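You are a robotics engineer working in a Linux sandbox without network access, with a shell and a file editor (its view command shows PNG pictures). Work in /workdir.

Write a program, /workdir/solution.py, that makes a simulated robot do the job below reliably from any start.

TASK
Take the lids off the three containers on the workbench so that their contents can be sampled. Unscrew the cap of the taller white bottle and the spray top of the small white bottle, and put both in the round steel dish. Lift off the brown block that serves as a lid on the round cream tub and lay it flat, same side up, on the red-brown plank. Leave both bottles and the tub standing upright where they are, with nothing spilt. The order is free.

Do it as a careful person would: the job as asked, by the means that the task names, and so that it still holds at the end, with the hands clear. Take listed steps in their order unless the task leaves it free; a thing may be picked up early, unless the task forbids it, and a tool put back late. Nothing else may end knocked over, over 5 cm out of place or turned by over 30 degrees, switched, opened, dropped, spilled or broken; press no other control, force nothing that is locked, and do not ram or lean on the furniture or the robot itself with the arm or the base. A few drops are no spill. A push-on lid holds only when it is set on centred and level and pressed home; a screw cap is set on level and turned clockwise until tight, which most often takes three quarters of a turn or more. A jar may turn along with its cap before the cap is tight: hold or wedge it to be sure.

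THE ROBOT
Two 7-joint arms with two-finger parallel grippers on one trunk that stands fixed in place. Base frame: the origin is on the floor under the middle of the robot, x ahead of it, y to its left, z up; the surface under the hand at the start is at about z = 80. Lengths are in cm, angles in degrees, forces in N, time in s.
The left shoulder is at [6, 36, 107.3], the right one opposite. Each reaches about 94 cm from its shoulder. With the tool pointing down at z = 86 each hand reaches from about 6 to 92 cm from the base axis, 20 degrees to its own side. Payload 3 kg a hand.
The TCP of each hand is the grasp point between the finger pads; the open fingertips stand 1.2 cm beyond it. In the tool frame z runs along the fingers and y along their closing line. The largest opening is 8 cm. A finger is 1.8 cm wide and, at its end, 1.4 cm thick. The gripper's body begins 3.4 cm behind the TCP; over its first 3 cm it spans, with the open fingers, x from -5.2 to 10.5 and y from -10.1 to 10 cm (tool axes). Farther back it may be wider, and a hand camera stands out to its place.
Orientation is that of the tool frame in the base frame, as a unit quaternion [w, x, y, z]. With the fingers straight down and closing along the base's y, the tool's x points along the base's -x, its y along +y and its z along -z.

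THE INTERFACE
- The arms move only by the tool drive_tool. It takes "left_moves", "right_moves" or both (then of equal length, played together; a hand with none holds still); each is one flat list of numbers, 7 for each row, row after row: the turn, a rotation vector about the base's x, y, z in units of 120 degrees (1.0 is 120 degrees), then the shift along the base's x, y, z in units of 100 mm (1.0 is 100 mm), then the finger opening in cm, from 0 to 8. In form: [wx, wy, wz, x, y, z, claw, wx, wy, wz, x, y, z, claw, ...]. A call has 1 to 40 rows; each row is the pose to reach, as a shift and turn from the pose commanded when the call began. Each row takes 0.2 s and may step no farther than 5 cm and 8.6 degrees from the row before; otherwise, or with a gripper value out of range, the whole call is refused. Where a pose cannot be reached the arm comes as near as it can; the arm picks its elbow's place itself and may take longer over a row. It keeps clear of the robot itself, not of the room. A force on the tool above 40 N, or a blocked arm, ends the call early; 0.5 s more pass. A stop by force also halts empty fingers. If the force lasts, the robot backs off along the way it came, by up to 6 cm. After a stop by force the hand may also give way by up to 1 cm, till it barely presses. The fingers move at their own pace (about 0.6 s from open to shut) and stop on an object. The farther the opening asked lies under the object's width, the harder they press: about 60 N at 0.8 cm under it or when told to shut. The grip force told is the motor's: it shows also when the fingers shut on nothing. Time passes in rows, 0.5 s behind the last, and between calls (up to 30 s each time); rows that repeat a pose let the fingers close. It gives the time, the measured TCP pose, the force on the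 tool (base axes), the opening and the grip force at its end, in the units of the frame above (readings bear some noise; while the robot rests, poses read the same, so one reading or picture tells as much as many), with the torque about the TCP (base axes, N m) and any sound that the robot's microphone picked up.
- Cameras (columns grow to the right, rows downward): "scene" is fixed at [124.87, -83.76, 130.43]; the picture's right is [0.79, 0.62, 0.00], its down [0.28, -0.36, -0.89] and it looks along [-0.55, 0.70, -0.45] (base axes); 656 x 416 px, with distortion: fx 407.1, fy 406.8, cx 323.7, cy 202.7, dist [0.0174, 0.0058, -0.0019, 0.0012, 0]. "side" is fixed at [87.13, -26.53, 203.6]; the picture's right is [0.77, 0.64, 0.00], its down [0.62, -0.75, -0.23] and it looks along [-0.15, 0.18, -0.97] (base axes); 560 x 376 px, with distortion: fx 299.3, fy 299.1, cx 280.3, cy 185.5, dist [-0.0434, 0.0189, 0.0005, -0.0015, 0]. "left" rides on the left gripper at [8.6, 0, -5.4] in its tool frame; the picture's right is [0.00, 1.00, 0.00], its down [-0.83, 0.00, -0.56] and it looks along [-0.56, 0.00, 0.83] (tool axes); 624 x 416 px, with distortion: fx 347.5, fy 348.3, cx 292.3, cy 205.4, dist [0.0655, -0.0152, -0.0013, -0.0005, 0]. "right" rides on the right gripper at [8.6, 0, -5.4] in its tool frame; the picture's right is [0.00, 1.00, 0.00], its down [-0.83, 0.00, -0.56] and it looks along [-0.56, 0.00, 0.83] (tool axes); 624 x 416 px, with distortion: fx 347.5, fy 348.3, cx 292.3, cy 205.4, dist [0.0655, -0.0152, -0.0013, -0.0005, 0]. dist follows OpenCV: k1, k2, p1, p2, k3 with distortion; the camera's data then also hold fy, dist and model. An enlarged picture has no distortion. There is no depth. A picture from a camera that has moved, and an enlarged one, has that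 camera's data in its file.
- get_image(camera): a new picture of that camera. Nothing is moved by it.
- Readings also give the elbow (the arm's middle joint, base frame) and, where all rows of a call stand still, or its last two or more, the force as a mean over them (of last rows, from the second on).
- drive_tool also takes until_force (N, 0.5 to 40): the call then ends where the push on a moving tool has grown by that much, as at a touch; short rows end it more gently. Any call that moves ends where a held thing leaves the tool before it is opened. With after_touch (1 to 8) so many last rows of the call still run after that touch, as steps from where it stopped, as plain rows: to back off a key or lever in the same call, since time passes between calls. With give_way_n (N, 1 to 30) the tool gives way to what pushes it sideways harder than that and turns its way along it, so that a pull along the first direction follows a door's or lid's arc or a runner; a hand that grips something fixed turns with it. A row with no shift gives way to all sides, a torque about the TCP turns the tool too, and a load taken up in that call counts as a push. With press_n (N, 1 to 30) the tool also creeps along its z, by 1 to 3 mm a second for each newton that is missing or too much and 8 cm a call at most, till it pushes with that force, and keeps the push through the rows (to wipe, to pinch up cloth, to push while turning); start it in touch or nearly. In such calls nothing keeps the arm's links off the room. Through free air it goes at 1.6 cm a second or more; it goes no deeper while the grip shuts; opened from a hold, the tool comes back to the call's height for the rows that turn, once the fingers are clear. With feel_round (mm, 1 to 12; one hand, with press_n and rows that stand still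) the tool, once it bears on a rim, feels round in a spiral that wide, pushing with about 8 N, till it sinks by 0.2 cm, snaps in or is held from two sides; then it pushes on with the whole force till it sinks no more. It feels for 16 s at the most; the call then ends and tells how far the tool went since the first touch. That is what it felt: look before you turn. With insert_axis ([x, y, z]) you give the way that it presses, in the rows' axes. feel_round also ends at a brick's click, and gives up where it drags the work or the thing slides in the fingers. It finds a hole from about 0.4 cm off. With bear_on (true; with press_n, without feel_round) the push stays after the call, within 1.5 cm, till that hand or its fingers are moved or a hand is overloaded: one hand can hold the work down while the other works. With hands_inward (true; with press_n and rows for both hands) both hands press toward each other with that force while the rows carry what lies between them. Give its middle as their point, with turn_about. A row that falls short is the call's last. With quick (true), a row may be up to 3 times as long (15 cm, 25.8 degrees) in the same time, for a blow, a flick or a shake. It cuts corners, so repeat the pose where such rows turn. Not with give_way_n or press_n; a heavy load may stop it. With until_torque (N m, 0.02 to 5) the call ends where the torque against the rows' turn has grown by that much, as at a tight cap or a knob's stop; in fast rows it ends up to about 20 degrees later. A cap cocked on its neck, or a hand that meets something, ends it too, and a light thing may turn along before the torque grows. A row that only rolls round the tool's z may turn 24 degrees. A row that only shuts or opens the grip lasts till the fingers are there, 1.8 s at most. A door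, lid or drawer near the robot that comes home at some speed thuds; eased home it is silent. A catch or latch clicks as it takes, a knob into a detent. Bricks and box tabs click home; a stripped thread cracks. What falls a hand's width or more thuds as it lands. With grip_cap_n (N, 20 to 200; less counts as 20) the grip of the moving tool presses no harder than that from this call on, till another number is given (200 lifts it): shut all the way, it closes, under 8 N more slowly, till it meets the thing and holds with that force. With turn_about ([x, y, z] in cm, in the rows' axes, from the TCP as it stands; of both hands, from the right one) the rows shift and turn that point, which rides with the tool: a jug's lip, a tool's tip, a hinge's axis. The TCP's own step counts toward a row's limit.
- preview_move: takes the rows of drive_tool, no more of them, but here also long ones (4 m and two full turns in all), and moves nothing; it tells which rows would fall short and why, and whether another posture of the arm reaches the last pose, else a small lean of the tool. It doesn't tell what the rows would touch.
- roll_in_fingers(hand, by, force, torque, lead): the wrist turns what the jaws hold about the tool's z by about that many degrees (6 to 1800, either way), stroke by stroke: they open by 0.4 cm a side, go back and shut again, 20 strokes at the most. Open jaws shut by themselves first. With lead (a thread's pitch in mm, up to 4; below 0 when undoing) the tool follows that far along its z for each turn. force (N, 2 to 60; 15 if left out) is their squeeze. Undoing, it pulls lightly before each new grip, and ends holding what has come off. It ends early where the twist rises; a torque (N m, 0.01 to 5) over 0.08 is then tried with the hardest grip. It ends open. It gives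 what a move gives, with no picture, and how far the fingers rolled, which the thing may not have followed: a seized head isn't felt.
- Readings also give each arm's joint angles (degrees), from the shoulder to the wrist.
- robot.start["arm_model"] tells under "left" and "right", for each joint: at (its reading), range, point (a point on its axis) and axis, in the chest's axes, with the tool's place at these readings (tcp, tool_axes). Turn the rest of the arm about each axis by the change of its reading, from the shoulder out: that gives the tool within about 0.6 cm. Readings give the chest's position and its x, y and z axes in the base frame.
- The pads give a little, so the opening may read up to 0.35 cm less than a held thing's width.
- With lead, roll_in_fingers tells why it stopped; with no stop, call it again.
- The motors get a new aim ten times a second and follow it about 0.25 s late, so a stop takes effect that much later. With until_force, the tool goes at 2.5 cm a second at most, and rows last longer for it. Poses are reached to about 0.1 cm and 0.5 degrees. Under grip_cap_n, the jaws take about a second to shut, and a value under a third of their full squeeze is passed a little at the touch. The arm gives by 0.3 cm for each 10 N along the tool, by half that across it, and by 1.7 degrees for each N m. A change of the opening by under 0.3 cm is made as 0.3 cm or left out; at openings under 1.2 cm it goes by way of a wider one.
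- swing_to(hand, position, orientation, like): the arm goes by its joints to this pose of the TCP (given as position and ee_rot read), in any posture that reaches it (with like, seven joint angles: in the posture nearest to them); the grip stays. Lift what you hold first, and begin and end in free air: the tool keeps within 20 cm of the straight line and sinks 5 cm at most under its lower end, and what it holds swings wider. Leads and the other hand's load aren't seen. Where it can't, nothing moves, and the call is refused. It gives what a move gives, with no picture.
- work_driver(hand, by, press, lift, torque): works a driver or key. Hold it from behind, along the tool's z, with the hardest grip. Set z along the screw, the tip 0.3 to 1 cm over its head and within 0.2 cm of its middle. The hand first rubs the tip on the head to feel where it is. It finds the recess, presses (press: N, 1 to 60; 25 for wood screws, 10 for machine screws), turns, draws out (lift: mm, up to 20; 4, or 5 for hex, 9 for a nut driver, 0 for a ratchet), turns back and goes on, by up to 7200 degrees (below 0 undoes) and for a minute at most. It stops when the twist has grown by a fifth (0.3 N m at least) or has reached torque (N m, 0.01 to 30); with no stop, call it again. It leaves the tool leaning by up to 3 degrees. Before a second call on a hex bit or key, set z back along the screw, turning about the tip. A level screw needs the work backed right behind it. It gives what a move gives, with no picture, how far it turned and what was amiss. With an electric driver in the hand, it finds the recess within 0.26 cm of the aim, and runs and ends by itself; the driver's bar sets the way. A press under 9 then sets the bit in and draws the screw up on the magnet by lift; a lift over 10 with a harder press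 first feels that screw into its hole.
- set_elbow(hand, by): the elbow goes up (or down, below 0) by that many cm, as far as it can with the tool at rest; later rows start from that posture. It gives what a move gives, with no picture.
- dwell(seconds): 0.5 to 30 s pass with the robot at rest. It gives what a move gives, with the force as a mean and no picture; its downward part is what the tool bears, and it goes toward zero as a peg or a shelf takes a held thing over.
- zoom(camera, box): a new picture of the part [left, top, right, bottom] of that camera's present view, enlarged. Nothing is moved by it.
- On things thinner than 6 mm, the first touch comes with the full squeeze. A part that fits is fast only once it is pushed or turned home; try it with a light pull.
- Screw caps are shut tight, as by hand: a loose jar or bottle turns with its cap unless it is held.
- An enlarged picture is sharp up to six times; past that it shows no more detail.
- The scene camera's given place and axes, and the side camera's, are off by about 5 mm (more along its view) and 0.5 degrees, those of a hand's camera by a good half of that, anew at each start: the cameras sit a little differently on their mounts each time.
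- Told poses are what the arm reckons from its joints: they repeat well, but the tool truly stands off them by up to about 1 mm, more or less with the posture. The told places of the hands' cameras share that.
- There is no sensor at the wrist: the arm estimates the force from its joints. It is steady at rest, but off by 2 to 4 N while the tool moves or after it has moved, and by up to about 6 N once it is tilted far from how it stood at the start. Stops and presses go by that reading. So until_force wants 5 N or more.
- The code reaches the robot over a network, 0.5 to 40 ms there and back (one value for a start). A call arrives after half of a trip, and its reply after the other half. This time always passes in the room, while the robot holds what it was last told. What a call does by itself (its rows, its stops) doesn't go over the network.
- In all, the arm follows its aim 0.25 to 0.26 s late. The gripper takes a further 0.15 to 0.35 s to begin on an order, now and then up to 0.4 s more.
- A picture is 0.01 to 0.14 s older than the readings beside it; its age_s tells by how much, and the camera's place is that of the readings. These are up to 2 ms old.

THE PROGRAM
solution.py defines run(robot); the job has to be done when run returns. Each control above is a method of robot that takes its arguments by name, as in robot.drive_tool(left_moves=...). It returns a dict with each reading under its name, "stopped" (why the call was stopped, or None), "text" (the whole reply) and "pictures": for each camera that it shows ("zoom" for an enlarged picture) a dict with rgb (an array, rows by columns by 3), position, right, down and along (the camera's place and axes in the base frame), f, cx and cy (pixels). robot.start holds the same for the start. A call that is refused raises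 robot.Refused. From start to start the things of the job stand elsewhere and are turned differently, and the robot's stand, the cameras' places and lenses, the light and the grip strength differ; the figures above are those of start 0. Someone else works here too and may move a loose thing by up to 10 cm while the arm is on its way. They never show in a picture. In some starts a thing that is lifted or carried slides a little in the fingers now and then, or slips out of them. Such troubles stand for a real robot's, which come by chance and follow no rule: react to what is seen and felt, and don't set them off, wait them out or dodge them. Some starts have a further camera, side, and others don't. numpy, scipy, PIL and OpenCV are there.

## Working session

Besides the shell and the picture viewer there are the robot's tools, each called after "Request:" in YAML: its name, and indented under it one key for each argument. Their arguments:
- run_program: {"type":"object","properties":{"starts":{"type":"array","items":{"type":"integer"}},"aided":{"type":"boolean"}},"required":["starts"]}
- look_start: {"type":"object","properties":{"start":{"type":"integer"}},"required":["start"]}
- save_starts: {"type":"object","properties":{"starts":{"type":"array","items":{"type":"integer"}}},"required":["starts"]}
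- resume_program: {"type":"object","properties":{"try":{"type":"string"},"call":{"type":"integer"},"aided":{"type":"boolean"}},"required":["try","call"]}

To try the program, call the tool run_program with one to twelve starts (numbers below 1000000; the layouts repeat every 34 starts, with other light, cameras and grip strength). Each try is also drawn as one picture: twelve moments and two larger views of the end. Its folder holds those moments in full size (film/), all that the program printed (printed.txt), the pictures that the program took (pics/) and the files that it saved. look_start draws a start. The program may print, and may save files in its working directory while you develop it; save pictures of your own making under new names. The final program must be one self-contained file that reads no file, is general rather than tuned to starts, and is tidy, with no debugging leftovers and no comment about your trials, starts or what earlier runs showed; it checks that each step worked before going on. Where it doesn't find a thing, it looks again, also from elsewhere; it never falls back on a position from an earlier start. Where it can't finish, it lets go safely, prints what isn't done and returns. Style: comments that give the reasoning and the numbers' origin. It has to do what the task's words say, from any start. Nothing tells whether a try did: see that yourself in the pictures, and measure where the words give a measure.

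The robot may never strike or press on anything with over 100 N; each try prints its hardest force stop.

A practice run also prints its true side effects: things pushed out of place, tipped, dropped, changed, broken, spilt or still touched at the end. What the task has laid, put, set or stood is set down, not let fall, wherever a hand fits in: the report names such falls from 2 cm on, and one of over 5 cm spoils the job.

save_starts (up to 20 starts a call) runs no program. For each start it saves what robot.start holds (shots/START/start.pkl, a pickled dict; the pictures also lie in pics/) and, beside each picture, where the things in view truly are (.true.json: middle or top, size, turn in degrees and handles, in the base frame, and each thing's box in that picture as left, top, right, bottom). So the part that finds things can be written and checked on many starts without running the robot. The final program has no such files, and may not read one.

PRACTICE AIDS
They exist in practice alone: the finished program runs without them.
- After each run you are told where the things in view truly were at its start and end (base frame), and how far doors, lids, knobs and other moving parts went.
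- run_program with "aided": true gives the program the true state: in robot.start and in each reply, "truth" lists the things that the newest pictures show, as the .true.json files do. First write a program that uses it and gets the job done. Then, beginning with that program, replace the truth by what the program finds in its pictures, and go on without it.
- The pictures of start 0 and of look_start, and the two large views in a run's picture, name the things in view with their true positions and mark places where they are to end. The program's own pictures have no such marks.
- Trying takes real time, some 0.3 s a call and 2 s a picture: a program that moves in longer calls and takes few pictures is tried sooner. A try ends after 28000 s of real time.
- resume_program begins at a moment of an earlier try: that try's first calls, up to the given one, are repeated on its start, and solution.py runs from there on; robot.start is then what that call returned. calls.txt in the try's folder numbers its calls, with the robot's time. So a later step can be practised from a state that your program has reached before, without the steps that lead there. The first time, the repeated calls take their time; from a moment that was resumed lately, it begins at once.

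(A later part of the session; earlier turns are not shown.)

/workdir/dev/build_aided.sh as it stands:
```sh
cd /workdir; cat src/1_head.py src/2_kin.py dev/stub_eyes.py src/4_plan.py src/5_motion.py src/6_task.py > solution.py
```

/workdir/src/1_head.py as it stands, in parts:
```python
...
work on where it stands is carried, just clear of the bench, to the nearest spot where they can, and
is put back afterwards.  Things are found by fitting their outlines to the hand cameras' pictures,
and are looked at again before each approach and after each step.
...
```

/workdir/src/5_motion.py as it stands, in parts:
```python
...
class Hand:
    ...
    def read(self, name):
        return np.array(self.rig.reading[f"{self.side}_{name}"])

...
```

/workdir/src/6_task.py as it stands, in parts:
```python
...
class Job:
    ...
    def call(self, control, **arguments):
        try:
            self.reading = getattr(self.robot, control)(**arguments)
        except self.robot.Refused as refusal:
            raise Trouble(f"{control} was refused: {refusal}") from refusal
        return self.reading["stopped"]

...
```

Request:
run_program:
  starts: [2,13,3,6,7,8,9,10,11,12,16,19]
  aided: true

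```text
start 2: the program crashed; ended at 2 s after 3 calls; force stops 0; side effects: none; picture: runs/014_start2/film.png
truly, at the start (base frame, cm): refill bottle middle [63.1, 11.1, 87.4], turned -127.0 degrees; steel parts dish middle [66.7, 48.0, 81.9], turned -84.0 degrees; small spray bottle middle [73.6, 17.3, 85.1], turned 164.0 degrees; sanding block middle [73.0, -10.0, 90.0], turned 90.0 degrees; hardwood plank middle [57.5, -40.9, 80.9], turned 88.0 degrees; bottle cap middle [63.1, 11.1, 94.3], turned -127.0 degrees; spray button middle [73.6, 17.3, 91.5], slid to -0.0 (shut 0.0, open 0.4); sprayer collar middle [73.6, 17.3, 89.8], turned 164.0 degrees; screw tub middle [73.0, -10.0, 84.3], turned 90.0 degrees
truly, at the end (base frame, cm): refill bottle middle [63.1, 11.1, 87.4], turned -127.0 degrees; steel parts dish middle [66.7, 48.0, 81.9], turned -84.0 degrees; small spray bottle middle [73.6, 17.3, 85.1], turned 164.0 degrees; sanding block middle [73.0, -10.0, 90.0], turned 90.0 degrees; hardwood plank middle [57.5, -40.9, 80.9], turned 88.0 degrees; screw tub middle [73.0, -10.0, 84.3], turned 90.0 degrees; bottle cap middle [63.1, 11.1, 94.3], turned -127.0 degrees; spray button middle [73.6, 17.3, 91.5], slid to -0.0 (shut 0.0, open 0.4); sprayer collar middle [73.6, 17.3, 89.8], turned 164.0 degrees
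truly, parts that move: spray button slides from 0 (shut) to 4 (open) mm: -0 at the start, -0 to -0 on the way, -0 at the end
Traceback (most recent call last):
  File "solution.py", line 872, in run
    job.eyes.survey()
    ~~~~~~~~~~~~~~~^^
  File "solution.py", line 306, in survey
    try: hand.visit([(at_height(np.array([x,y])-back*direction(h)[:2],33),pointing_down(h)) for back in(17,10)])
         ~~~~~~~~~~^^^^^^^^^^^^^^^^^^^^^^^^^^^^^^^^^^^^^^^^^^^^^^^^^^^^^^^^^^^^^^^^^^^^^^^^^^^^^^^^^^^^^^^^^^^^^
  File "solution.py", line 601, in visit
    posts, other = posts_of(self.rig.things), self.rig.other(self).balls
                                              ^^^^^^^^^^^^^^^^^^^^^^^^^^
  File "solution.py", line 513, in balls
    return self.kin.balls(self.joints)[0], self.kin.radius
                          ^^^^^^^^^^^
  File "solution.py", line 509, in joints
    return self.read("joint angles")
           ~~~~~~~~~^^^^^^^^^^^^^^^^
  File "solution.py", line 500, in read
    return np.array(self.rig.reading[f"{self.side}_{name}"])
                    ~~~~~~~~~~~~~~~~^^^^^^^^^^^^^^^^^^^^^^^
KeyError: 'right_joint angles'

start 13: the program crashed; ended at 2 s after 3 calls; force stops 0; side effects: none; picture: runs/014_start13/film.png
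truly, at the start (base frame, cm): refill bottle middle [76.8, 13.2, 87.4], turned -84.0 degrees; steel parts dish middle [59.8, 32.0, 81.9], turned -1.0 degrees; small spray bottle middle [69.1, 7.5, 85.1], turned 12.0 degrees; sanding block middle [73.0, -10.0, 90.0], turned 90.0 degrees; hardwood plank middle [89.2, -24.0, 80.9], turned 3.0 degrees; spray button middle [69.1, 7.5, 91.5], slid to -0.0 (shut 0.0, open 0.4); bottle cap middle [76.8, 13.2, 94.3], turned -84.0 degrees; sprayer collar middle [69.1, 7.5, 89.8], turned 12.0 degrees; screw tub middle [73.0, -10.0, 84.3], turned 90.0 degrees
truly, at the end (base frame, cm): refill bottle middle [76.8, 13.2, 87.4], turned -84.0 degrees; steel parts dish middle [59.8, 32.0, 81.9], turned -1.0 degrees; small spray bottle middle [69.1, 7.5, 85.1], turned 12.0 degrees; sanding block middle [73.0, -10.0, 90.0], turned 90.0 degrees; hardwood plank middle [89.2, -24.0, 80.9], turned 3.0 degrees; screw tub middle [73.0, -10.0, 84.3], turned 90.0 degrees; spray button middle [69.1, 7.5, 91.5], slid to -0.0 (shut 0.0, open 0.4); sprayer collar middle [69.1, 7.5, 89.8], turned 12.0 degrees; bottle cap middle [76.8, 13.2, 94.3], turned -84.0 degrees
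truly, parts that move: spray button slides from 0 (shut) to 4 (open) mm: -0 at the start, -0 to -0 on the way, -0 at the end
Traceback (most recent call last):
  File "solution.py", line 872, in run
    job.eyes.survey()
    ~~~~~~~~~~~~~~~^^
  File "solution.py", line 306, in survey
    try: hand.visit([(at_height(np.array([x,y])-back*direction(h)[:2],33),pointing_down(h)) for back in(17,10)])
         ~~~~~~~~~~^^^^^^^^^^^^^^^^^^^^^^^^^^^^^^^^^^^^^^^^^^^^^^^^^^^^^^^^^^^^^^^^^^^^^^^^^^^^^^^^^^^^^^^^^^^^^
  File "solution.py", line 601, in visit
    posts, other = posts_of(self.rig.things), self.rig.other(self).balls
                                              ^^^^^^^^^^^^^^^^^^^^^^^^^^
  File "solution.py", line 513, in balls
    return self.kin.balls(self.joints)[0], self.kin.radius
                          ^^^^^^^^^^^
  File "solution.py", line 509, in joints
    return self.read("joint angles")
           ~~~~~~~~~^^^^^^^^^^^^^^^^
  File "solution.py", line 500, in read
    return np.array(self.rig.reading[f"{self.side}_{name}"])
                    ~~~~~~~~~~~~~~~~^^^^^^^^^^^^^^^^^^^^^^^
KeyError: 'right_joint angles'

start 3: the program crashed; ended at 2 s after 3 calls; force stops 0; side effects: none; picture: runs/014_start3/film.png
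truly, at the start (base frame, cm): refill bottle middle [55.1, 7.4, 87.4], turned -105.0 degrees; steel parts dish middle [58.1, 66.7, 81.9], turned -143.0 degrees; small spray bottle middle [68.6, 24.7, 85.1], turned 91.0 degrees; sanding block middle [68.0, 0.0, 90.0], turned 90.0 degrees; hardwood plank middle [67.6, -32.0, 80.9], turned 174.0 degrees; bottle cap middle [55.1, 7.4, 94.3], turned -105.0 degrees; spray button middle [68.6, 24.7, 91.5], slid to -0.0 (shut 0.0, open 0.4); sprayer collar middle [68.6, 24.7, 89.8], turned 91.0 degrees; screw tub middle [68.0, 0.0, 84.3], turned 90.0 degrees
truly, at the end (base frame, cm): refill bottle middle [55.1, 7.4, 87.4], turned -105.0 degrees; steel parts dish middle [58.1, 66.7, 81.9], turned -143.0 degrees; small spray bottle middle [68.6, 24.7, 85.1], turned 91.0 degrees; sanding block middle [68.0, 0.0, 90.0], turned 90.0 degrees; hardwood plank middle [67.6, -32.0, 80.9], turned 174.0 degrees; bottle cap middle [55.1, 7.4, 94.3], turned -105.0 degrees; screw tub middle [68.0, 0.0, 84.3], turned 90.0 degrees; spray button middle [68.6, 24.7, 91.5], slid to -0.0 (shut 0.0, open 0.4); sprayer collar middle [68.6, 24.7, 89.8], turned 91.0 degrees
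truly, parts that move: spray button slides from 0 (shut) to 4 (open) mm: -0 at the start, -0 to -0 on the way, -0 at the end
Traceback (most recent call last):
  File "solution.py", line 872, in run
    job.eyes.survey()
    ~~~~~~~~~~~~~~~^^
  File "solution.py", line 306, in survey
    try: hand.visit([(at_height(np.array([x,y])-back*direction(h)[:2],33),pointing_down(h)) for back in(17,10)])
         ~~~~~~~~~~^^^^^^^^^^^^^^^^^^^^^^^^^^^^^^^^^^^^^^^^^^^^^^^^^^^^^^^^^^^^^^^^^^^^^^^^^^^^^^^^^^^^^^^^^^^^^
  File "solution.py", line 601, in visit
    posts, other = posts_of(self.rig.things), self.rig.other(self).balls
                                              ^^^^^^^^^^^^^^^^^^^^^^^^^^
  File "solution.py", line 513, in balls
    return self.kin.balls(self.joints)[0], self.kin.radius
                          ^^^^^^^^^^^
  File "solution.py", line 509, in joints
    return self.read("joint angles")
           ~~~~~~~~~^^^^^^^^^^^^^^^^
  File "solution.py", line 500, in read
    return np.array(self.rig.reading[f"{self.side}_{name}"])
                    ~~~~~~~~~~~~~~~~^^^^^^^^^^^^^^^^^^^^^^^
KeyError: 'right_joint angles'

start 6: the program crashed; ended at 2 s after 3 calls; force stops 0; side effects: none; picture: runs/014_start6/film.png
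truly, at the start (base frame, cm): refill bottle middle [64.6, 19.6, 87.4], turned -130.0 degrees; steel parts dish middle [62.9, 57.3, 81.9], turned 174.0 degrees; small spray bottle middle [59.2, 8.1, 85.1], turned -56.0 degrees; sanding block middle [73.0, -5.0, 90.0], turned 90.0 degrees; hardwood plank middle [79.8, -32.4, 80.9], turned 172.0 degrees; bottle cap middle [64.6, 19.6, 94.3], turned -130.0 degrees; spray button middle [59.2, 8.1, 91.5], slid to -0.0 (shut 0.0, open 0.4); sprayer collar middle [59.2, 8.1, 89.8], turned -56.0 degrees; screw tub middle [73.0, -5.0, 84.3], turned 90.0 degrees
truly, at the end (base frame, cm): refill bottle middle [64.6, 19.6, 87.4], turned -130.0 degrees; steel parts dish middle [62.9, 57.3, 81.9], turned 174.0 degrees; small spray bottle middle [59.2, 8.1, 85.1], turned -56.0 degrees; sanding block middle [73.0, -5.0, 90.0], turned 90.0 degrees; hardwood plank middle [79.8, -32.4, 80.9], turned 172.0 degrees; bottle cap middle [64.6, 19.6, 94.3], turned -130.0 degrees; screw tub middle [73.0, -5.0, 84.3], turned 90.0 degrees; spray button middle [59.2, 8.1, 91.5], slid to -0.0 (shut 0.0, open 0.4); sprayer collar middle [59.2, 8.1, 89.8], turned -56.0 degrees
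truly, parts that move: spray button slides from 0 (shut) to 4 (open) mm: -0 at the start, -0 to -0 on the way, -0 at the end
Traceback (most recent call last):
  File "solution.py", line 872, in run
    job.eyes.survey()
    ~~~~~~~~~~~~~~~^^
  File "solution.py", line 306, in survey
    try: hand.visit([(at_height(np.array([x,y])-back*direction(h)[:2],33),pointing_down(h)) for back in(17,10)])
         ~~~~~~~~~~^^^^^^^^^^^^^^^^^^^^^^^^^^^^^^^^^^^^^^^^^^^^^^^^^^^^^^^^^^^^^^^^^^^^^^^^^^^^^^^^^^^^^^^^^^^^^
  File "solution.py", line 601, in visit
    posts, other = posts_of(self.rig.things), self.rig.other(self).balls
                                              ^^^^^^^^^^^^^^^^^^^^^^^^^^
  File "solution.py", line 513, in balls
    return self.kin.balls(self.joints)[0], self.kin.radius
                          ^^^^^^^^^^^
  File "solution.py", line 509, in joints
    return self.read("joint angles")
           ~~~~~~~~~^^^^^^^^^^^^^^^^
  File "solution.py", line 500, in read
    return np.array(self.rig.reading[f"{self.side}_{name}"])
                    ~~~~~~~~~~~~~~~~^^^^^^^^^^^^^^^^^^^^^^^
KeyError: 'right_joint angles'

start 7: the program crashed; ended at 2 s after 3 calls; force stops 0; side effects: none; picture: runs/014_start7/film.png
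truly, at the start (base frame, cm): refill bottle middle [75.5, 29.1, 87.4], turned 39.0 degrees; steel parts dish middle [74.0, 53.4, 81.9], turned 173.0 degrees; small spray bottle middle [58.9, 36.2, 85.1], turned 75.0 degrees; sanding block middle [78.0, -5.0, 90.0], turned 90.0 degrees; hardwood plank middle [63.6, -22.0, 80.9], turned 82.0 degrees; spray button middle [58.9, 36.2, 91.5], slid to -0.0 (shut 0.0, open 0.4); sprayer collar middle [58.9, 36.2, 89.8], turned 75.0 degrees; screw tub middle [78.0, -5.0, 84.3], turned 90.0 degrees; bottle cap middle [75.5, 29.1, 94.3], turned 39.0 degrees
truly, at the end (base frame, cm): refill bottle middle [75.5, 29.1, 87.4], turned 39.0 degrees; steel parts dish middle [74.0, 53.4, 81.9], turned 173.0 degrees; small spray bottle middle [58.9, 36.2, 85.1], turned 75.0 degrees; sanding block middle [78.0, -5.0, 90.0], turned 90.0 degrees; hardwood plank middle [63.6, -22.0, 80.9], turned 82.0 degrees; spray button middle [58.9, 36.2, 91.5], slid to -0.0 (shut 0.0, open 0.4); sprayer collar middle [58.9, 36.2, 89.8], turned 75.0 degrees; bottle cap middle [75.5, 29.1, 94.3], turned 39.0 degrees; screw tub middle [78.0, -5.0, 84.3], turned 90.0 degrees
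truly, parts that move: spray button slides from 0 (shut) to 4 (open) mm: -0 at the start, -0 to -0 on the way, -0 at the end
Traceback (most recent call last):
  File "solution.py", line 872, in run
    job.eyes.survey()
    ~~~~~~~~~~~~~~~^^
  File "solution.py", line 306, in survey
    try: hand.visit([(at_height(np.array([x,y])-back*direction(h)[:2],33),pointing_down(h)) for back in(17,10)])
         ~~~~~~~~~~^^^^^^^^^^^^^^^^^^^^^^^^^^^^^^^^^^^^^^^^^^^^^^^^^^^^^^^^^^^^^^^^^^^^^^^^^^^^^^^^^^^^^^^^^^^^^
  File "solution.py", line 601, in visit
    posts, other = posts_of(self.rig.things), self.rig.other(self).balls
                                              ^^^^^^^^^^^^^^^^^^^^^^^^^^
  File "solution.py", line 513, in balls
    return self.kin.balls(self.joints)[0], self.kin.radius
                          ^^^^^^^^^^^
  File "solution.py", line 509, in joints
    return self.read("joint angles")
           ~~~~~~~~~^^^^^^^^^^^^^^^^
  File "solution.py", line 500, in read
    return np.array(self.rig.reading[f"{self.side}_{name}"])
                    ~~~~~~~~~~~~~~~~^^^^^^^^^^^^^^^^^^^^^^^
KeyError: 'right_joint angles'

start 8: the program crashed; ended at 2 s after 3 calls; force stops 0; side effects: none; picture: runs/014_start8/film.png
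truly, at the start (base frame, cm): refill bottle middle [65.7, 11.7, 87.4], turned -113.0 degrees; steel parts dish middle [63.0, 41.5, 81.9], turned 86.0 degrees; small spray bottle middle [65.5, 25.0, 85.1], turned 166.0 degrees; sanding block middle [73.0, 0.0, 90.0], turned 90.0 degrees; hardwood plank middle [72.3, -31.6, 80.9], turned 158.0 degrees; spray button middle [65.5, 25.0, 91.5], slid to -0.0 (shut 0.0, open 0.4); bottle cap middle [65.7, 11.7, 94.3], turned -113.0 degrees; sprayer collar middle [65.5, 25.0, 89.8], turned 166.0 degrees; screw tub middle [73.0, 0.0, 84.3], turned 90.0 degrees
truly, at the end (base frame, cm): refill bottle middle [65.7, 11.7, 87.4], turned -113.0 degrees; steel parts dish middle [63.0, 41.5, 81.9], turned 86.0 degrees; small spray bottle middle [65.5, 25.0, 85.1], turned 166.0 degrees; sanding block middle [73.0, 0.0, 90.0], turned 90.0 degrees; hardwood plank middle [72.3, -31.6, 80.9], turned 158.0 degrees; spray button middle [65.5, 25.0, 91.5], slid to -0.0 (shut 0.0, open 0.4); sprayer collar middle [65.5, 25.0, 89.8], turned 166.0 degrees; bottle cap middle [65.7, 11.7, 94.3], turned -113.0 degrees; screw tub middle [73.0, 0.0, 84.3], turned 90.0 degrees
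truly, parts that move: spray button slides from 0 (shut) to 4 (open) mm: -0 at the start, -0 to -0 on the way, -0 at the end
Traceback (most recent call last):
  File "solution.py", line 872, in run
    job.eyes.survey()
    ~~~~~~~~~~~~~~~^^
  File "solution.py", line 306, in survey
    try: hand.visit([(at_height(np.array([x,y])-back*direction(h)[:2],33),pointing_down(h)) for back in(17,10)])
         ~~~~~~~~~~^^^^^^^^^^^^^^^^^^^^^^^^^^^^^^^^^^^^^^^^^^^^^^^^^^^^^^^^^^^^^^^^^^^^^^^^^^^^^^^^^^^^^^^^^^^^^
  File "solution.py", line 601, in visit
    posts, other = posts_of(self.rig.things), self.rig.other(self).balls
                                              ^^^^^^^^^^^^^^^^^^^^^^^^^^
  File "solution.py", line 513, in balls
    return self.kin.balls(self.joints)[0], self.kin.radius
                          ^^^^^^^^^^^
  File "solution.py", line 509, in joints
    return self.read("joint angles")
           ~~~~~~~~~^^^^^^^^^^^^^^^^
  File "solution.py", line 500, in read
    return np.array(self.rig.reading[f"{self.side}_{name}"])
                    ~~~~~~~~~~~~~~~~^^^^^^^^^^^^^^^^^^^^^^^
KeyError: 'right_joint angles'

start 9: the program crashed; ended at 2 s after 3 calls; force stops 0; side effects: none; picture: runs/014_start9/film.png
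truly, at the start (base frame, cm): refill bottle middle [70.8, 18.5, 87.4], turned 68.0 degrees; steel parts dish middle [68.7, 64.6, 81.9], turned 123.0 degrees; small spray bottle middle [51.6, 28.0, 85.1], turned 32.0 degrees; sanding block middle [68.0, 0.0, 90.0], turned 90.0 degrees; hardwood plank middle [65.7, -29.6, 80.9], turned 161.0 degrees; spray button middle [51.6, 28.0, 91.5], slid to -0.0 (shut 0.0, open 0.4); sprayer collar middle [51.6, 28.0, 89.8], turned 32.0 degrees; bottle cap middle [70.8, 18.5, 94.3], turned 68.0 degrees; screw tub middle [68.0, 0.0, 84.3], turned 90.0 degrees
truly, at the end (base frame, cm): refill bottle middle [70.8, 18.5, 87.4], turned 68.0 degrees; steel parts dish middle [68.7, 64.6, 81.9], turned 123.0 degrees; small spray bottle middle [51.6, 28.0, 85.1], turned 32.0 degrees; sanding block middle [68.0, 0.0, 90.0], turned 90.0 degrees; hardwood plank middle [65.7, -29.6, 80.9], turned 161.0 degrees; spray button middle [51.6, 28.0, 91.5], slid to -0.0 (shut 0.0, open 0.4); sprayer collar middle [51.6, 28.0, 89.8], turned 32.0 degrees; bottle cap middle [70.8, 18.5, 94.3], turned 68.0 degrees; screw tub middle [68.0, 0.0, 84.3], turned 90.0 degrees
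truly, parts that move: spray button slides from 0 (shut) to 4 (open) mm: -0 at the start, -0 to -0 on the way, -0 at the end
Traceback (most recent call last):
  File "solution.py", line 872, in run
    job.eyes.survey()
    ~~~~~~~~~~~~~~~^^
  File "solution.py", line 306, in survey
    try: hand.visit([(at_height(np.array([x,y])-back*direction(h)[:2],33),pointing_down(h)) for back in(17,10)])
         ~~~~~~~~~~^^^^^^^^^^^^^^^^^^^^^^^^^^^^^^^^^^^^^^^^^^^^^^^^^^^^^^^^^^^^^^^^^^^^^^^^^^^^^^^^^^^^^^^^^^^^^
  File "solution.py", line 601, in visit
    posts, other = posts_of(self.rig.things), self.rig.other(self).balls
                                              ^^^^^^^^^^^^^^^^^^^^^^^^^^
  File "solution.py", line 513, in balls
    return self.kin.balls(self.joints)[0], self.kin.radius
                          ^^^^^^^^^^^
  File "solution.py", line 509, in joints
    return self.read("joint angles")
           ~~~~~~~~~^^^^^^^^^^^^^^^^
  File "solution.py", line 500, in read
    return np.array(self.rig.reading[f"{self.side}_{name}"])
                    ~~~~~~~~~~~~~~~~^^^^^^^^^^^^^^^^^^^^^^^
KeyError: 'right_joint angles'

start 10: the program crashed; ended at 2 s after 3 calls; force stops 0; side effects: none; picture: runs/014_start10/film.png
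truly, at the start (base frame, cm): refill bottle middle [61.2, 35.8, 87.4], turned -82.0 degrees; steel parts dish middle [66.0, 54.2, 81.9], turned 19.0 degrees; small spray bottle middle [59.7, 12.4, 85.1], turned -110.0 degrees; sanding block middle [73.0, 0.0, 90.0], turned 90.0 degrees; hardwood plank middle [59.1, -11.9, 80.9], turned -98.0 degrees; bottle cap middle [61.2, 35.8, 94.3], turned -82.0 degrees; screw tub middle [73.0, 0.0, 84.3], turned 90.0 degrees; spray button middle [59.7, 12.4, 91.5], slid to -0.0 (shut 0.0, open 0.4); sprayer collar middle [59.7, 12.4, 89.8], turned -110.0 degrees
truly, at the end (base frame, cm): refill bottle middle [61.2, 35.8, 87.4], turned -82.0 degrees; steel parts dish middle [66.0, 54.2, 81.9], turned 19.0 degrees; small spray bottle middle [59.7, 12.4, 85.1], turned -110.0 degrees; sanding block middle [73.0, 0.0, 90.0], turned 90.0 degrees; hardwood plank middle [59.1, -11.9, 80.9], turned -98.0 degrees; bottle cap middle [61.2, 35.8, 94.3], turned -82.0 degrees; screw tub middle [73.0, 0.0, 84.3], turned 90.0 degrees; spray button middle [59.7, 12.4, 91.5], slid to -0.0 (shut 0.0, open 0.4); sprayer collar middle [59.7, 12.4, 89.8], turned -110.0 degrees
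truly, parts that move: spray button slides from 0 (shut) to 4 (open) mm: -0 at the start, -0 to -0 on the way, -0 at the end
Traceback (most recent call last):
  File "solution.py", line 872, in run
    job.eyes.survey()
    ~~~~~~~~~~~~~~~^^
  File "solution.py", line 306, in survey
    try: hand.visit([(at_height(np.array([x,y])-back*direction(h)[:2],33),pointing_down(h)) for back in(17,10)])
         ~~~~~~~~~~^^^^^^^^^^^^^^^^^^^^^^^^^^^^^^^^^^^^^^^^^^^^^^^^^^^^^^^^^^^^^^^^^^^^^^^^^^^^^^^^^^^^^^^^^^^^^
  File "solution.py", line 601, in visit
    posts, other = posts_of(self.rig.things), self.rig.other(self).balls
                                              ^^^^^^^^^^^^^^^^^^^^^^^^^^
  File "solution.py", line 513, in balls
    return self.kin.balls(self.joints)[0], self.kin.radius
                          ^^^^^^^^^^^
  File "solution.py", line 509, in joints
    return self.read("joint angles")
           ~~~~~~~~~^^^^^^^^^^^^^^^^
  File "solution.py", line 500, in read
    return np.array(self.rig.reading[f"{self.side}_{name}"])
                    ~~~~~~~~~~~~~~~~^^^^^^^^^^^^^^^^^^^^^^^
KeyError: 'right_joint angles'

start 11: the program crashed; ended at 2 s after 3 calls; force stops 0; side effects: none; picture: runs/014_start11/film.png
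truly, at the start (base frame, cm): refill bottle middle [70.6, 33.9, 87.4], turned 164.0 degrees; steel parts dish middle [68.4, 54.0, 81.9], turned -140.0 degrees; small spray bottle middle [69.0, 12.0, 85.1], turned -77.0 degrees; sanding block middle [73.0, -5.0, 90.0], turned 90.0 degrees; hardwood plank middle [66.9, -34.5, 80.9], turned 99.0 degrees; bottle cap middle [70.6, 33.9, 94.3], turned 164.0 degrees; screw tub middle [73.0, -5.0, 84.3], turned 90.0 degrees; spray button middle [69.0, 12.0, 91.5], slid to -0.0 (shut 0.0, open 0.4); sprayer collar middle [69.0, 12.0, 89.8], turned -77.0 degrees
truly, at the end (base frame, cm): refill bottle middle [70.6, 33.9, 87.4], turned 164.0 degrees; steel parts dish middle [68.4, 54.0, 81.9], turned -140.0 degrees; small spray bottle middle [69.0, 12.0, 85.1], turned -77.0 degrees; sanding block middle [73.0, -5.0, 90.0], turned 90.0 degrees; hardwood plank middle [66.9, -34.5, 80.9], turned 99.0 degrees; bottle cap middle [70.6, 33.9, 94.3], turned 164.0 degrees; screw tub middle [73.0, -5.0, 84.3], turned 90.0 degrees; spray button middle [69.0, 12.0, 91.5], slid to -0.0 (shut 0.0, open 0.4); sprayer collar middle [69.0, 12.0, 89.8], turned -77.0 degrees
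truly, parts that move: spray button slides from 0 (shut) to 4 (open) mm: -0 at the start, -0 to -0 on the way, -0 at the end
Traceback (most recent call last):
  File "solution.py", line 872, in run
    job.eyes.survey()
    ~~~~~~~~~~~~~~~^^
  File "solution.py", line 306, in survey
    try: hand.visit([(at_height(np.array([x,y])-back*direction(h)[:2],33),pointing_down(h)) for back in(17,10)])
         ~~~~~~~~~~^^^^^^^^^^^^^^^^^^^^^^^^^^^^^^^^^^^^^^^^^^^^^^^^^^^^^^^^^^^^^^^^^^^^^^^^^^^^^^^^^^^^^^^^^^^^^
  File "solution.py", line 601, in visit
    posts, other = posts_of(self.rig.things), self.rig.other(self).balls
                                              ^^^^^^^^^^^^^^^^^^^^^^^^^^
  File "solution.py", line 513, in balls
    return self.kin.balls(self.joints)[0], self.kin.radius
                          ^^^^^^^^^^^
  File "solution.py", line 509, in joints
    return self.read("joint angles")
           ~~~~~~~~~^^^^^^^^^^^^^^^^
  File "solution.py", line 500, in read
    return np.array(self.rig.reading[f"{self.side}_{name}"])
                    ~~~~~~~~~~~~~~~~^^^^^^^^^^^^^^^^^^^^^^^
KeyError: 'right_joint angles'

start 12: the program crashed; ended at 2 s after 3 calls; force stops 0; side effects: none; picture: runs/014_start12/film.png
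truly, at the start (base frame, cm): refill bottle middle [55.3, 9.6, 87.4], turned -83.0 degrees; steel parts dish middle [62.4, 27.2, 81.9], turned -64.0 degrees; small spray bottle middle [70.7, 13.1, 85.1], turned -144.0 degrees; sanding block middle [73.0, -10.0, 90.0], turned 90.0 degrees; hardwood plank middle [83.9, -30.3, 80.9], turned -8.0 degrees; bottle cap middle [55.3, 9.6, 94.3], turned -83.0 degrees; spray button middle [70.7, 13.1, 91.5], slid to -0.0 (shut 0.0, open 0.4); sprayer collar middle [70.7, 13.1, 89.8], turned -144.0 degrees; screw tub middle [73.0, -10.0, 84.3], turned 90.0 degrees
truly, at the end (base frame, cm): refill bottle middle [55.3, 9.6, 87.4], turned -83.0 degrees; steel parts dish middle [62.4, 27.2, 81.9], turned -64.0 degrees; small spray bottle middle [70.7, 13.1, 85.1], turned -144.0 degrees; sanding block middle [73.0, -10.0, 90.0], turned 90.0 degrees; hardwood plank middle [83.9, -30.3, 80.9], turned -8.0 degrees; screw tub middle [73.0, -10.0, 84.3], turned 90.0 degrees; bottle cap middle [55.3, 9.6, 94.3], turned -83.0 degrees; spray button middle [70.7, 13.1, 91.5], slid to -0.0 (shut 0.0, open 0.4); sprayer collar middle [70.7, 13.1, 89.8], turned -144.0 degrees
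truly, parts that move: spray button slides from 0 (shut) to 4 (open) mm: -0 at the start, -0 to -0 on the way, -0 at the end
Traceback (most recent call last):
  File "solution.py", line 872, in run
    job.eyes.survey()
    ~~~~~~~~~~~~~~~^^
  File "solution.py", line 306, in survey
    try: hand.visit([(at_height(np.array([x,y])-back*direction(h)[:2],33),pointing_down(h)) for back in(17,10)])
         ~~~~~~~~~~^^^^^^^^^^^^^^^^^^^^^^^^^^^^^^^^^^^^^^^^^^^^^^^^^^^^^^^^^^^^^^^^^^^^^^^^^^^^^^^^^^^^^^^^^^^^^
  File "solution.py", line 601, in visit
    posts, other = posts_of(self.rig.things), self.rig.other(self).balls
                                              ^^^^^^^^^^^^^^^^^^^^^^^^^^
  File "solution.py", line 513, in balls
    return self.kin.balls(self.joints)[0], self.kin.radius
                          ^^^^^^^^^^^
  File "solution.py", line 509, in joints
    return self.read("joint angles")
           ~~~~~~~~~^^^^^^^^^^^^^^^^
  File "solution.py", line 500, in read
    return np.array(self.rig.reading[f"{self.side}_{name}"])
                    ~~~~~~~~~~~~~~~~^^^^^^^^^^^^^^^^^^^^^^^
KeyError: 'right_joint angles'

start 16: the program crashed; ended at 4 s after 3 calls; force stops 0; side effects: none; picture: runs/014_start16/film.png
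truly, at the start (base frame, cm): refill bottle middle [63.1, 7.2, 87.4], turned 54.0 degrees; steel parts dish middle [76.0, 52.2, 81.9], turned -5.0 degrees; small spray bottle middle [77.2, 15.6, 85.1], turned 8.0 degrees; sanding block middle [78.0, -5.0, 90.0], turned 90.0 degrees; hardwood plank middle [71.1, -34.5, 80.9], turned -153.0 degrees; bottle cap middle [63.1, 7.2, 94.3], turned 54.0 degrees; spray button middle [77.2, 15.6, 91.5], slid to -0.0 (shut 0.0, open 0.4); sprayer collar middle [77.2, 15.6, 89.8], turned 8.0 degrees; screw tub middle [78.0, -5.0, 84.3], turned 90.0 degrees
truly, at the end (base frame, cm): refill bottle middle [63.1, 7.2, 87.4], turned 54.0 degrees; steel parts dish middle [76.0, 52.2, 81.9], turned -5.0 degrees; small spray bottle middle [77.2, 15.6, 85.1], turned 8.0 degrees; sanding block middle [78.0, -5.0, 90.0], turned 90.0 degrees; hardwood plank middle [71.1, -34.5, 80.9], turned -153.0 degrees; bottle cap middle [63.1, 7.2, 94.3], turned 54.0 degrees; spray button middle [77.2, 15.6, 91.5], slid to -0.0 (shut 0.0, open 0.4); sprayer collar middle [77.2, 15.6, 89.8], turned 8.0 degrees
truly, parts that move: spray button slides from 0 (shut) to 4 (open) mm: -0 at the start, -0 to -0 on the way, -0 at the end
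Traceback (most recent call last):
  File "solution.py", line 872, in run
    job.eyes.survey()
    ~~~~~~~~~~~~~~~^^
  File "solution.py", line 306, in survey
    try: hand.visit([(at_height(np.array([x,y])-back*direction(h)[:2],33),pointing_down(h)) for back in(17,10)])
         ~~~~~~~~~~^^^^^^^^^^^^^^^^^^^^^^^^^^^^^^^^^^^^^^^^^^^^^^^^^^^^^^^^^^^^^^^^^^^^^^^^^^^^^^^^^^^^^^^^^^^^^
  File "solution.py", line 601, in visit
    posts, other = posts_of(self.rig.things), self.rig.other(self).balls
                                              ^^^^^^^^^^^^^^^^^^^^^^^^^^
  File "solution.py", line 513, in balls
    return self.kin.balls(self.joints)[0], self.kin.radius
                          ^^^^^^^^^^^
  File "solution.py", line 509, in joints
    return self.read("joint angles")
           ~~~~~~~~~^^^^^^^^^^^^^^^^
  File "solution.py", line 500, in read
    return np.array(self.rig.reading[f"{self.side}_{name}"])
                    ~~~~~~~~~~~~~~~~^^^^^^^^^^^^^^^^^^^^^^^
KeyError: 'right_joint angles'

start 19: the program crashed; ended at 2 s after 3 calls; force stops 0; side effects: none; picture: runs/014_start19/film.png
truly, at the start (base frame, cm): refill bottle middle [65.9, 17.6, 87.4], turned -9.0 degrees; steel parts dish middle [59.4, 60.7, 81.9], turned 111.0 degrees; small spray bottle middle [68.8, 29.6, 85.1], turned -76.0 degrees; sanding block middle [73.0, 0.0, 90.0], turned 90.0 degrees; hardwood plank middle [79.3, -21.9, 80.9], turned -4.0 degrees; spray button middle [68.8, 29.6, 91.5], slid to -0.0 (shut 0.0, open 0.4); bottle cap middle [65.9, 17.6, 94.3], turned -9.0 degrees; sprayer collar middle [68.8, 29.6, 89.8], turned -76.0 degrees; screw tub middle [73.0, 0.0, 84.3], turned 90.0 degrees
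truly, at the end (base frame, cm): refill bottle middle [65.9, 17.6, 87.4], turned -9.0 degrees; steel parts dish middle [59.4, 60.7, 81.9], turned 111.0 degrees; small spray bottle middle [68.8, 29.6, 85.1], turned -76.0 degrees; sanding block middle [73.0, 0.0, 90.0], turned 90.0 degrees; hardwood plank middle [79.3, -21.9, 80.9], turned -4.0 degrees; spray button middle [68.8, 29.6, 91.5], slid to -0.0 (shut 0.0, open 0.4); sprayer collar middle [68.8, 29.6, 89.8], turned -76.0 degrees; bottle cap middle [65.9, 17.6, 94.3], turned -9.0 degrees; screw tub middle [73.0, 0.0, 84.3], turned 90.0 degrees
truly, parts that move: spray button slides from 0 (shut) to 4 (open) mm: -0 at the start, -0 to -0 on the way, -0 at the end
Traceback (most recent call last):
  File "solution.py", line 872, in run
    job.eyes.survey()
    ~~~~~~~~~~~~~~~^^
  File "solution.py", line 306, in survey
    try: hand.visit([(at_height(np.array([x,y])-back*direction(h)[:2],33),pointing_down(h)) for back in(17,10)])
         ~~~~~~~~~~^^^^^^^^^^^^^^^^^^^^^^^^^^^^^^^^^^^^^^^^^^^^^^^^^^^^^^^^^^^^^^^^^^^^^^^^^^^^^^^^^^^^^^^^^^^^^
  File "solution.py", line 601, in visit
    posts, other = posts_of(self.rig.things), self.rig.other(self).balls
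                                              ^^^^^^^^^^^^^^^^^^^^^^^^^^
  File "solution.py", line 513, in balls
    return self.kin.balls(self.joints)[0], self.kin.radius
                          ^^^^^^^^^^^
  File "solution.py", line 509, in joints
    return self.read("joint angles")
           ~~~~~~~~~^^^^^^^^^^^^^^^^
  File "solution.py", line 500, in read
    return np.array(self.rig.reading[f"{self.side}_{name}"])
                    ~~~~~~~~~~~~~~~~^^^^^^^^^^^^^^^^^^^^^^^
KeyError: 'right_joint angles'
```

```bash
cd /workdir
python - <<'E'
p='src/6_task.py'; s=open(p).read()
s=s.replace("self.reading = getattr(self.robot, control)(**arguments)","self.reading = {**self.reading, **getattr(self.robot, control)(**arguments)}")
open(p,'w').write(s)
E
rm -rf runs/014_*; sh dev/build_aided.sh
```

```text
(no output)
```

Request:
run_program:
  starts: [2]
  aided: true

```text
start 2: the program ran to its end; ended at 181 s after 161 calls; force stops 0; side effects: none; picture: runs/015_start2/film.png
truly, at the start (base frame, cm): refill bottle middle [63.1, 11.1, 87.4], turned -127.0 degrees; steel parts dish middle [66.7, 48.0, 81.9], turned -84.0 degrees; small spray bottle middle [73.6, 17.3, 85.1], turned 164.0 degrees; sanding block middle [73.0, -10.0, 90.0], turned 90.0 degrees; hardwood plank middle [57.5, -40.9, 80.9], turned 88.0 degrees; bottle cap middle [63.1, 11.1, 94.3], turned -127.0 degrees; spray button middle [73.6, 17.3, 91.5], slid to -0.0 (shut 0.0, open 0.4); sprayer collar middle [73.6, 17.3, 89.8], turned 164.0 degrees; screw tub middle [73.0, -10.0, 84.3], turned 90.0 degrees
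truly, at the end (base frame, cm): refill bottle middle [63.1, 11.0, 87.4], turned -127.0 degrees; steel parts dish middle [66.7, 48.0, 81.9], turned -84.0 degrees; small spray bottle middle [73.6, 17.3, 85.1], turned 164.0 degrees; sanding block middle [57.4, -40.9, 83.3], turned 88.0 degrees; hardwood plank middle [57.5, -40.9, 80.9], turned 88.0 degrees
truly, parts that move: spray button slides from 0 (shut) to 4 (open) mm: -0 at the start, -0 to -0 on the way, -0 at the end
JUMP call 92 t 107.2 cap held 20.4 [63.0, 11.0, 97.8] [74.7, 27.6, 81.9] 143.0 -15.0 132 dist [(0, 21), (12, 12)] stopped in row 8 (left hand): the held thing left the tool; the commanded pose is now the measured one
the left hand did not arrive: stopped in row 8 (left hand): the held thing left the tool; the commanded pose is now the measured one; trying again
JUMP call 93 t 108.3 cap  8.7 [74.7, 27.6, 81.9] [80.1, 20.8, 81.4] -15.0 -68.0 90 dist [(21, 21), (21, 21)] None
JUMP call 94 t 109.2 cap  2.4 [80.1, 20.8, 81.4] [81.0, 18.6, 81.4] -68.0 112.0 90 dist [(26, 28), (20, 20)] None
the fingers missed the cap; trying again
no free way for the right hand; trying again
no free way for the right hand; trying again
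no free way for the right hand; trying again
no free way for the right hand; trying again
```

```bash
cd /workdir; ls runs; cat runs/*_start2/printed.txt | tail -n 8 | cut -c1-200
```

```text
003_start1
004_start0
005_start14
006_start14
007_start14
008_start14
009_start14
010_start0
011_start1
011_start13
011_start14
011_start2
011_start4
011_start5
012_start13
013_start13
015_start2
the left hand did not arrive: stopped in row 8 (left hand): the held thing left the tool; the commanded pose is now the measured one; trying again
JUMP call 93 t 108.3 cap  8.7 [74.7, 27.6, 81.9] [80.1, 20.8, 81.4] -15.0 -68.0 90 dist [(21, 21), (21, 21)] None
JUMP call 94 t 109.2 cap  2.4 [80.1, 20.8, 81.4] [81.0, 18.6, 81.4] -68.0 112.0 90 dist [(26, 28), (20, 20)] None
the fingers missed the cap; trying again
no free way for the right hand; trying again
no free way for the right hand; trying again
no free way for the right hand; trying again
no free way for the right hand; trying again
```

```bash
cd /workdir
cat > dev/data.py <<'E'
import pickle,glob,numpy as np,cv2
def load(run):
    return [pickle.load(open(f,'rb')) for f in sorted(glob.glob(f'/workdir/runs/{run}/v*.pkl'))]
def mont(ims,nc,name='dev/v.png',size=(624,416)):
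    a=[cv2.resize(i if i.ndim==3 else cv2.cvtColor(i,cv2.COLOR_GRAY2RGB),size,interpolation=cv2.INTER_AREA) for i in ims]
    while len(a)%nc: a.append(np.zeros_like(a[0]))
    cv2.imwrite('/workdir/'+name,np.vstack([np.hstack(a[i:i+nc]) for i in range(0,len(a),nc)])[:,:,::-1])
E
python - <<'E'
import sys; sys.path.insert(0,'dev')
from data import *
D=load('015_start2')[1:]
ims=[]
for i,d in enumerate(D):
    im=d['pictures'][d['side']]['rgb'].copy(); cv2.putText(im,f"{i+1} {d['side']} {d['tag']}",(5,24),0,0.9,(0,255,0),2); ims.append(im)
print(len(ims)); mont(ims[:20],4,size=(468,312))
E
```

```text
31
```

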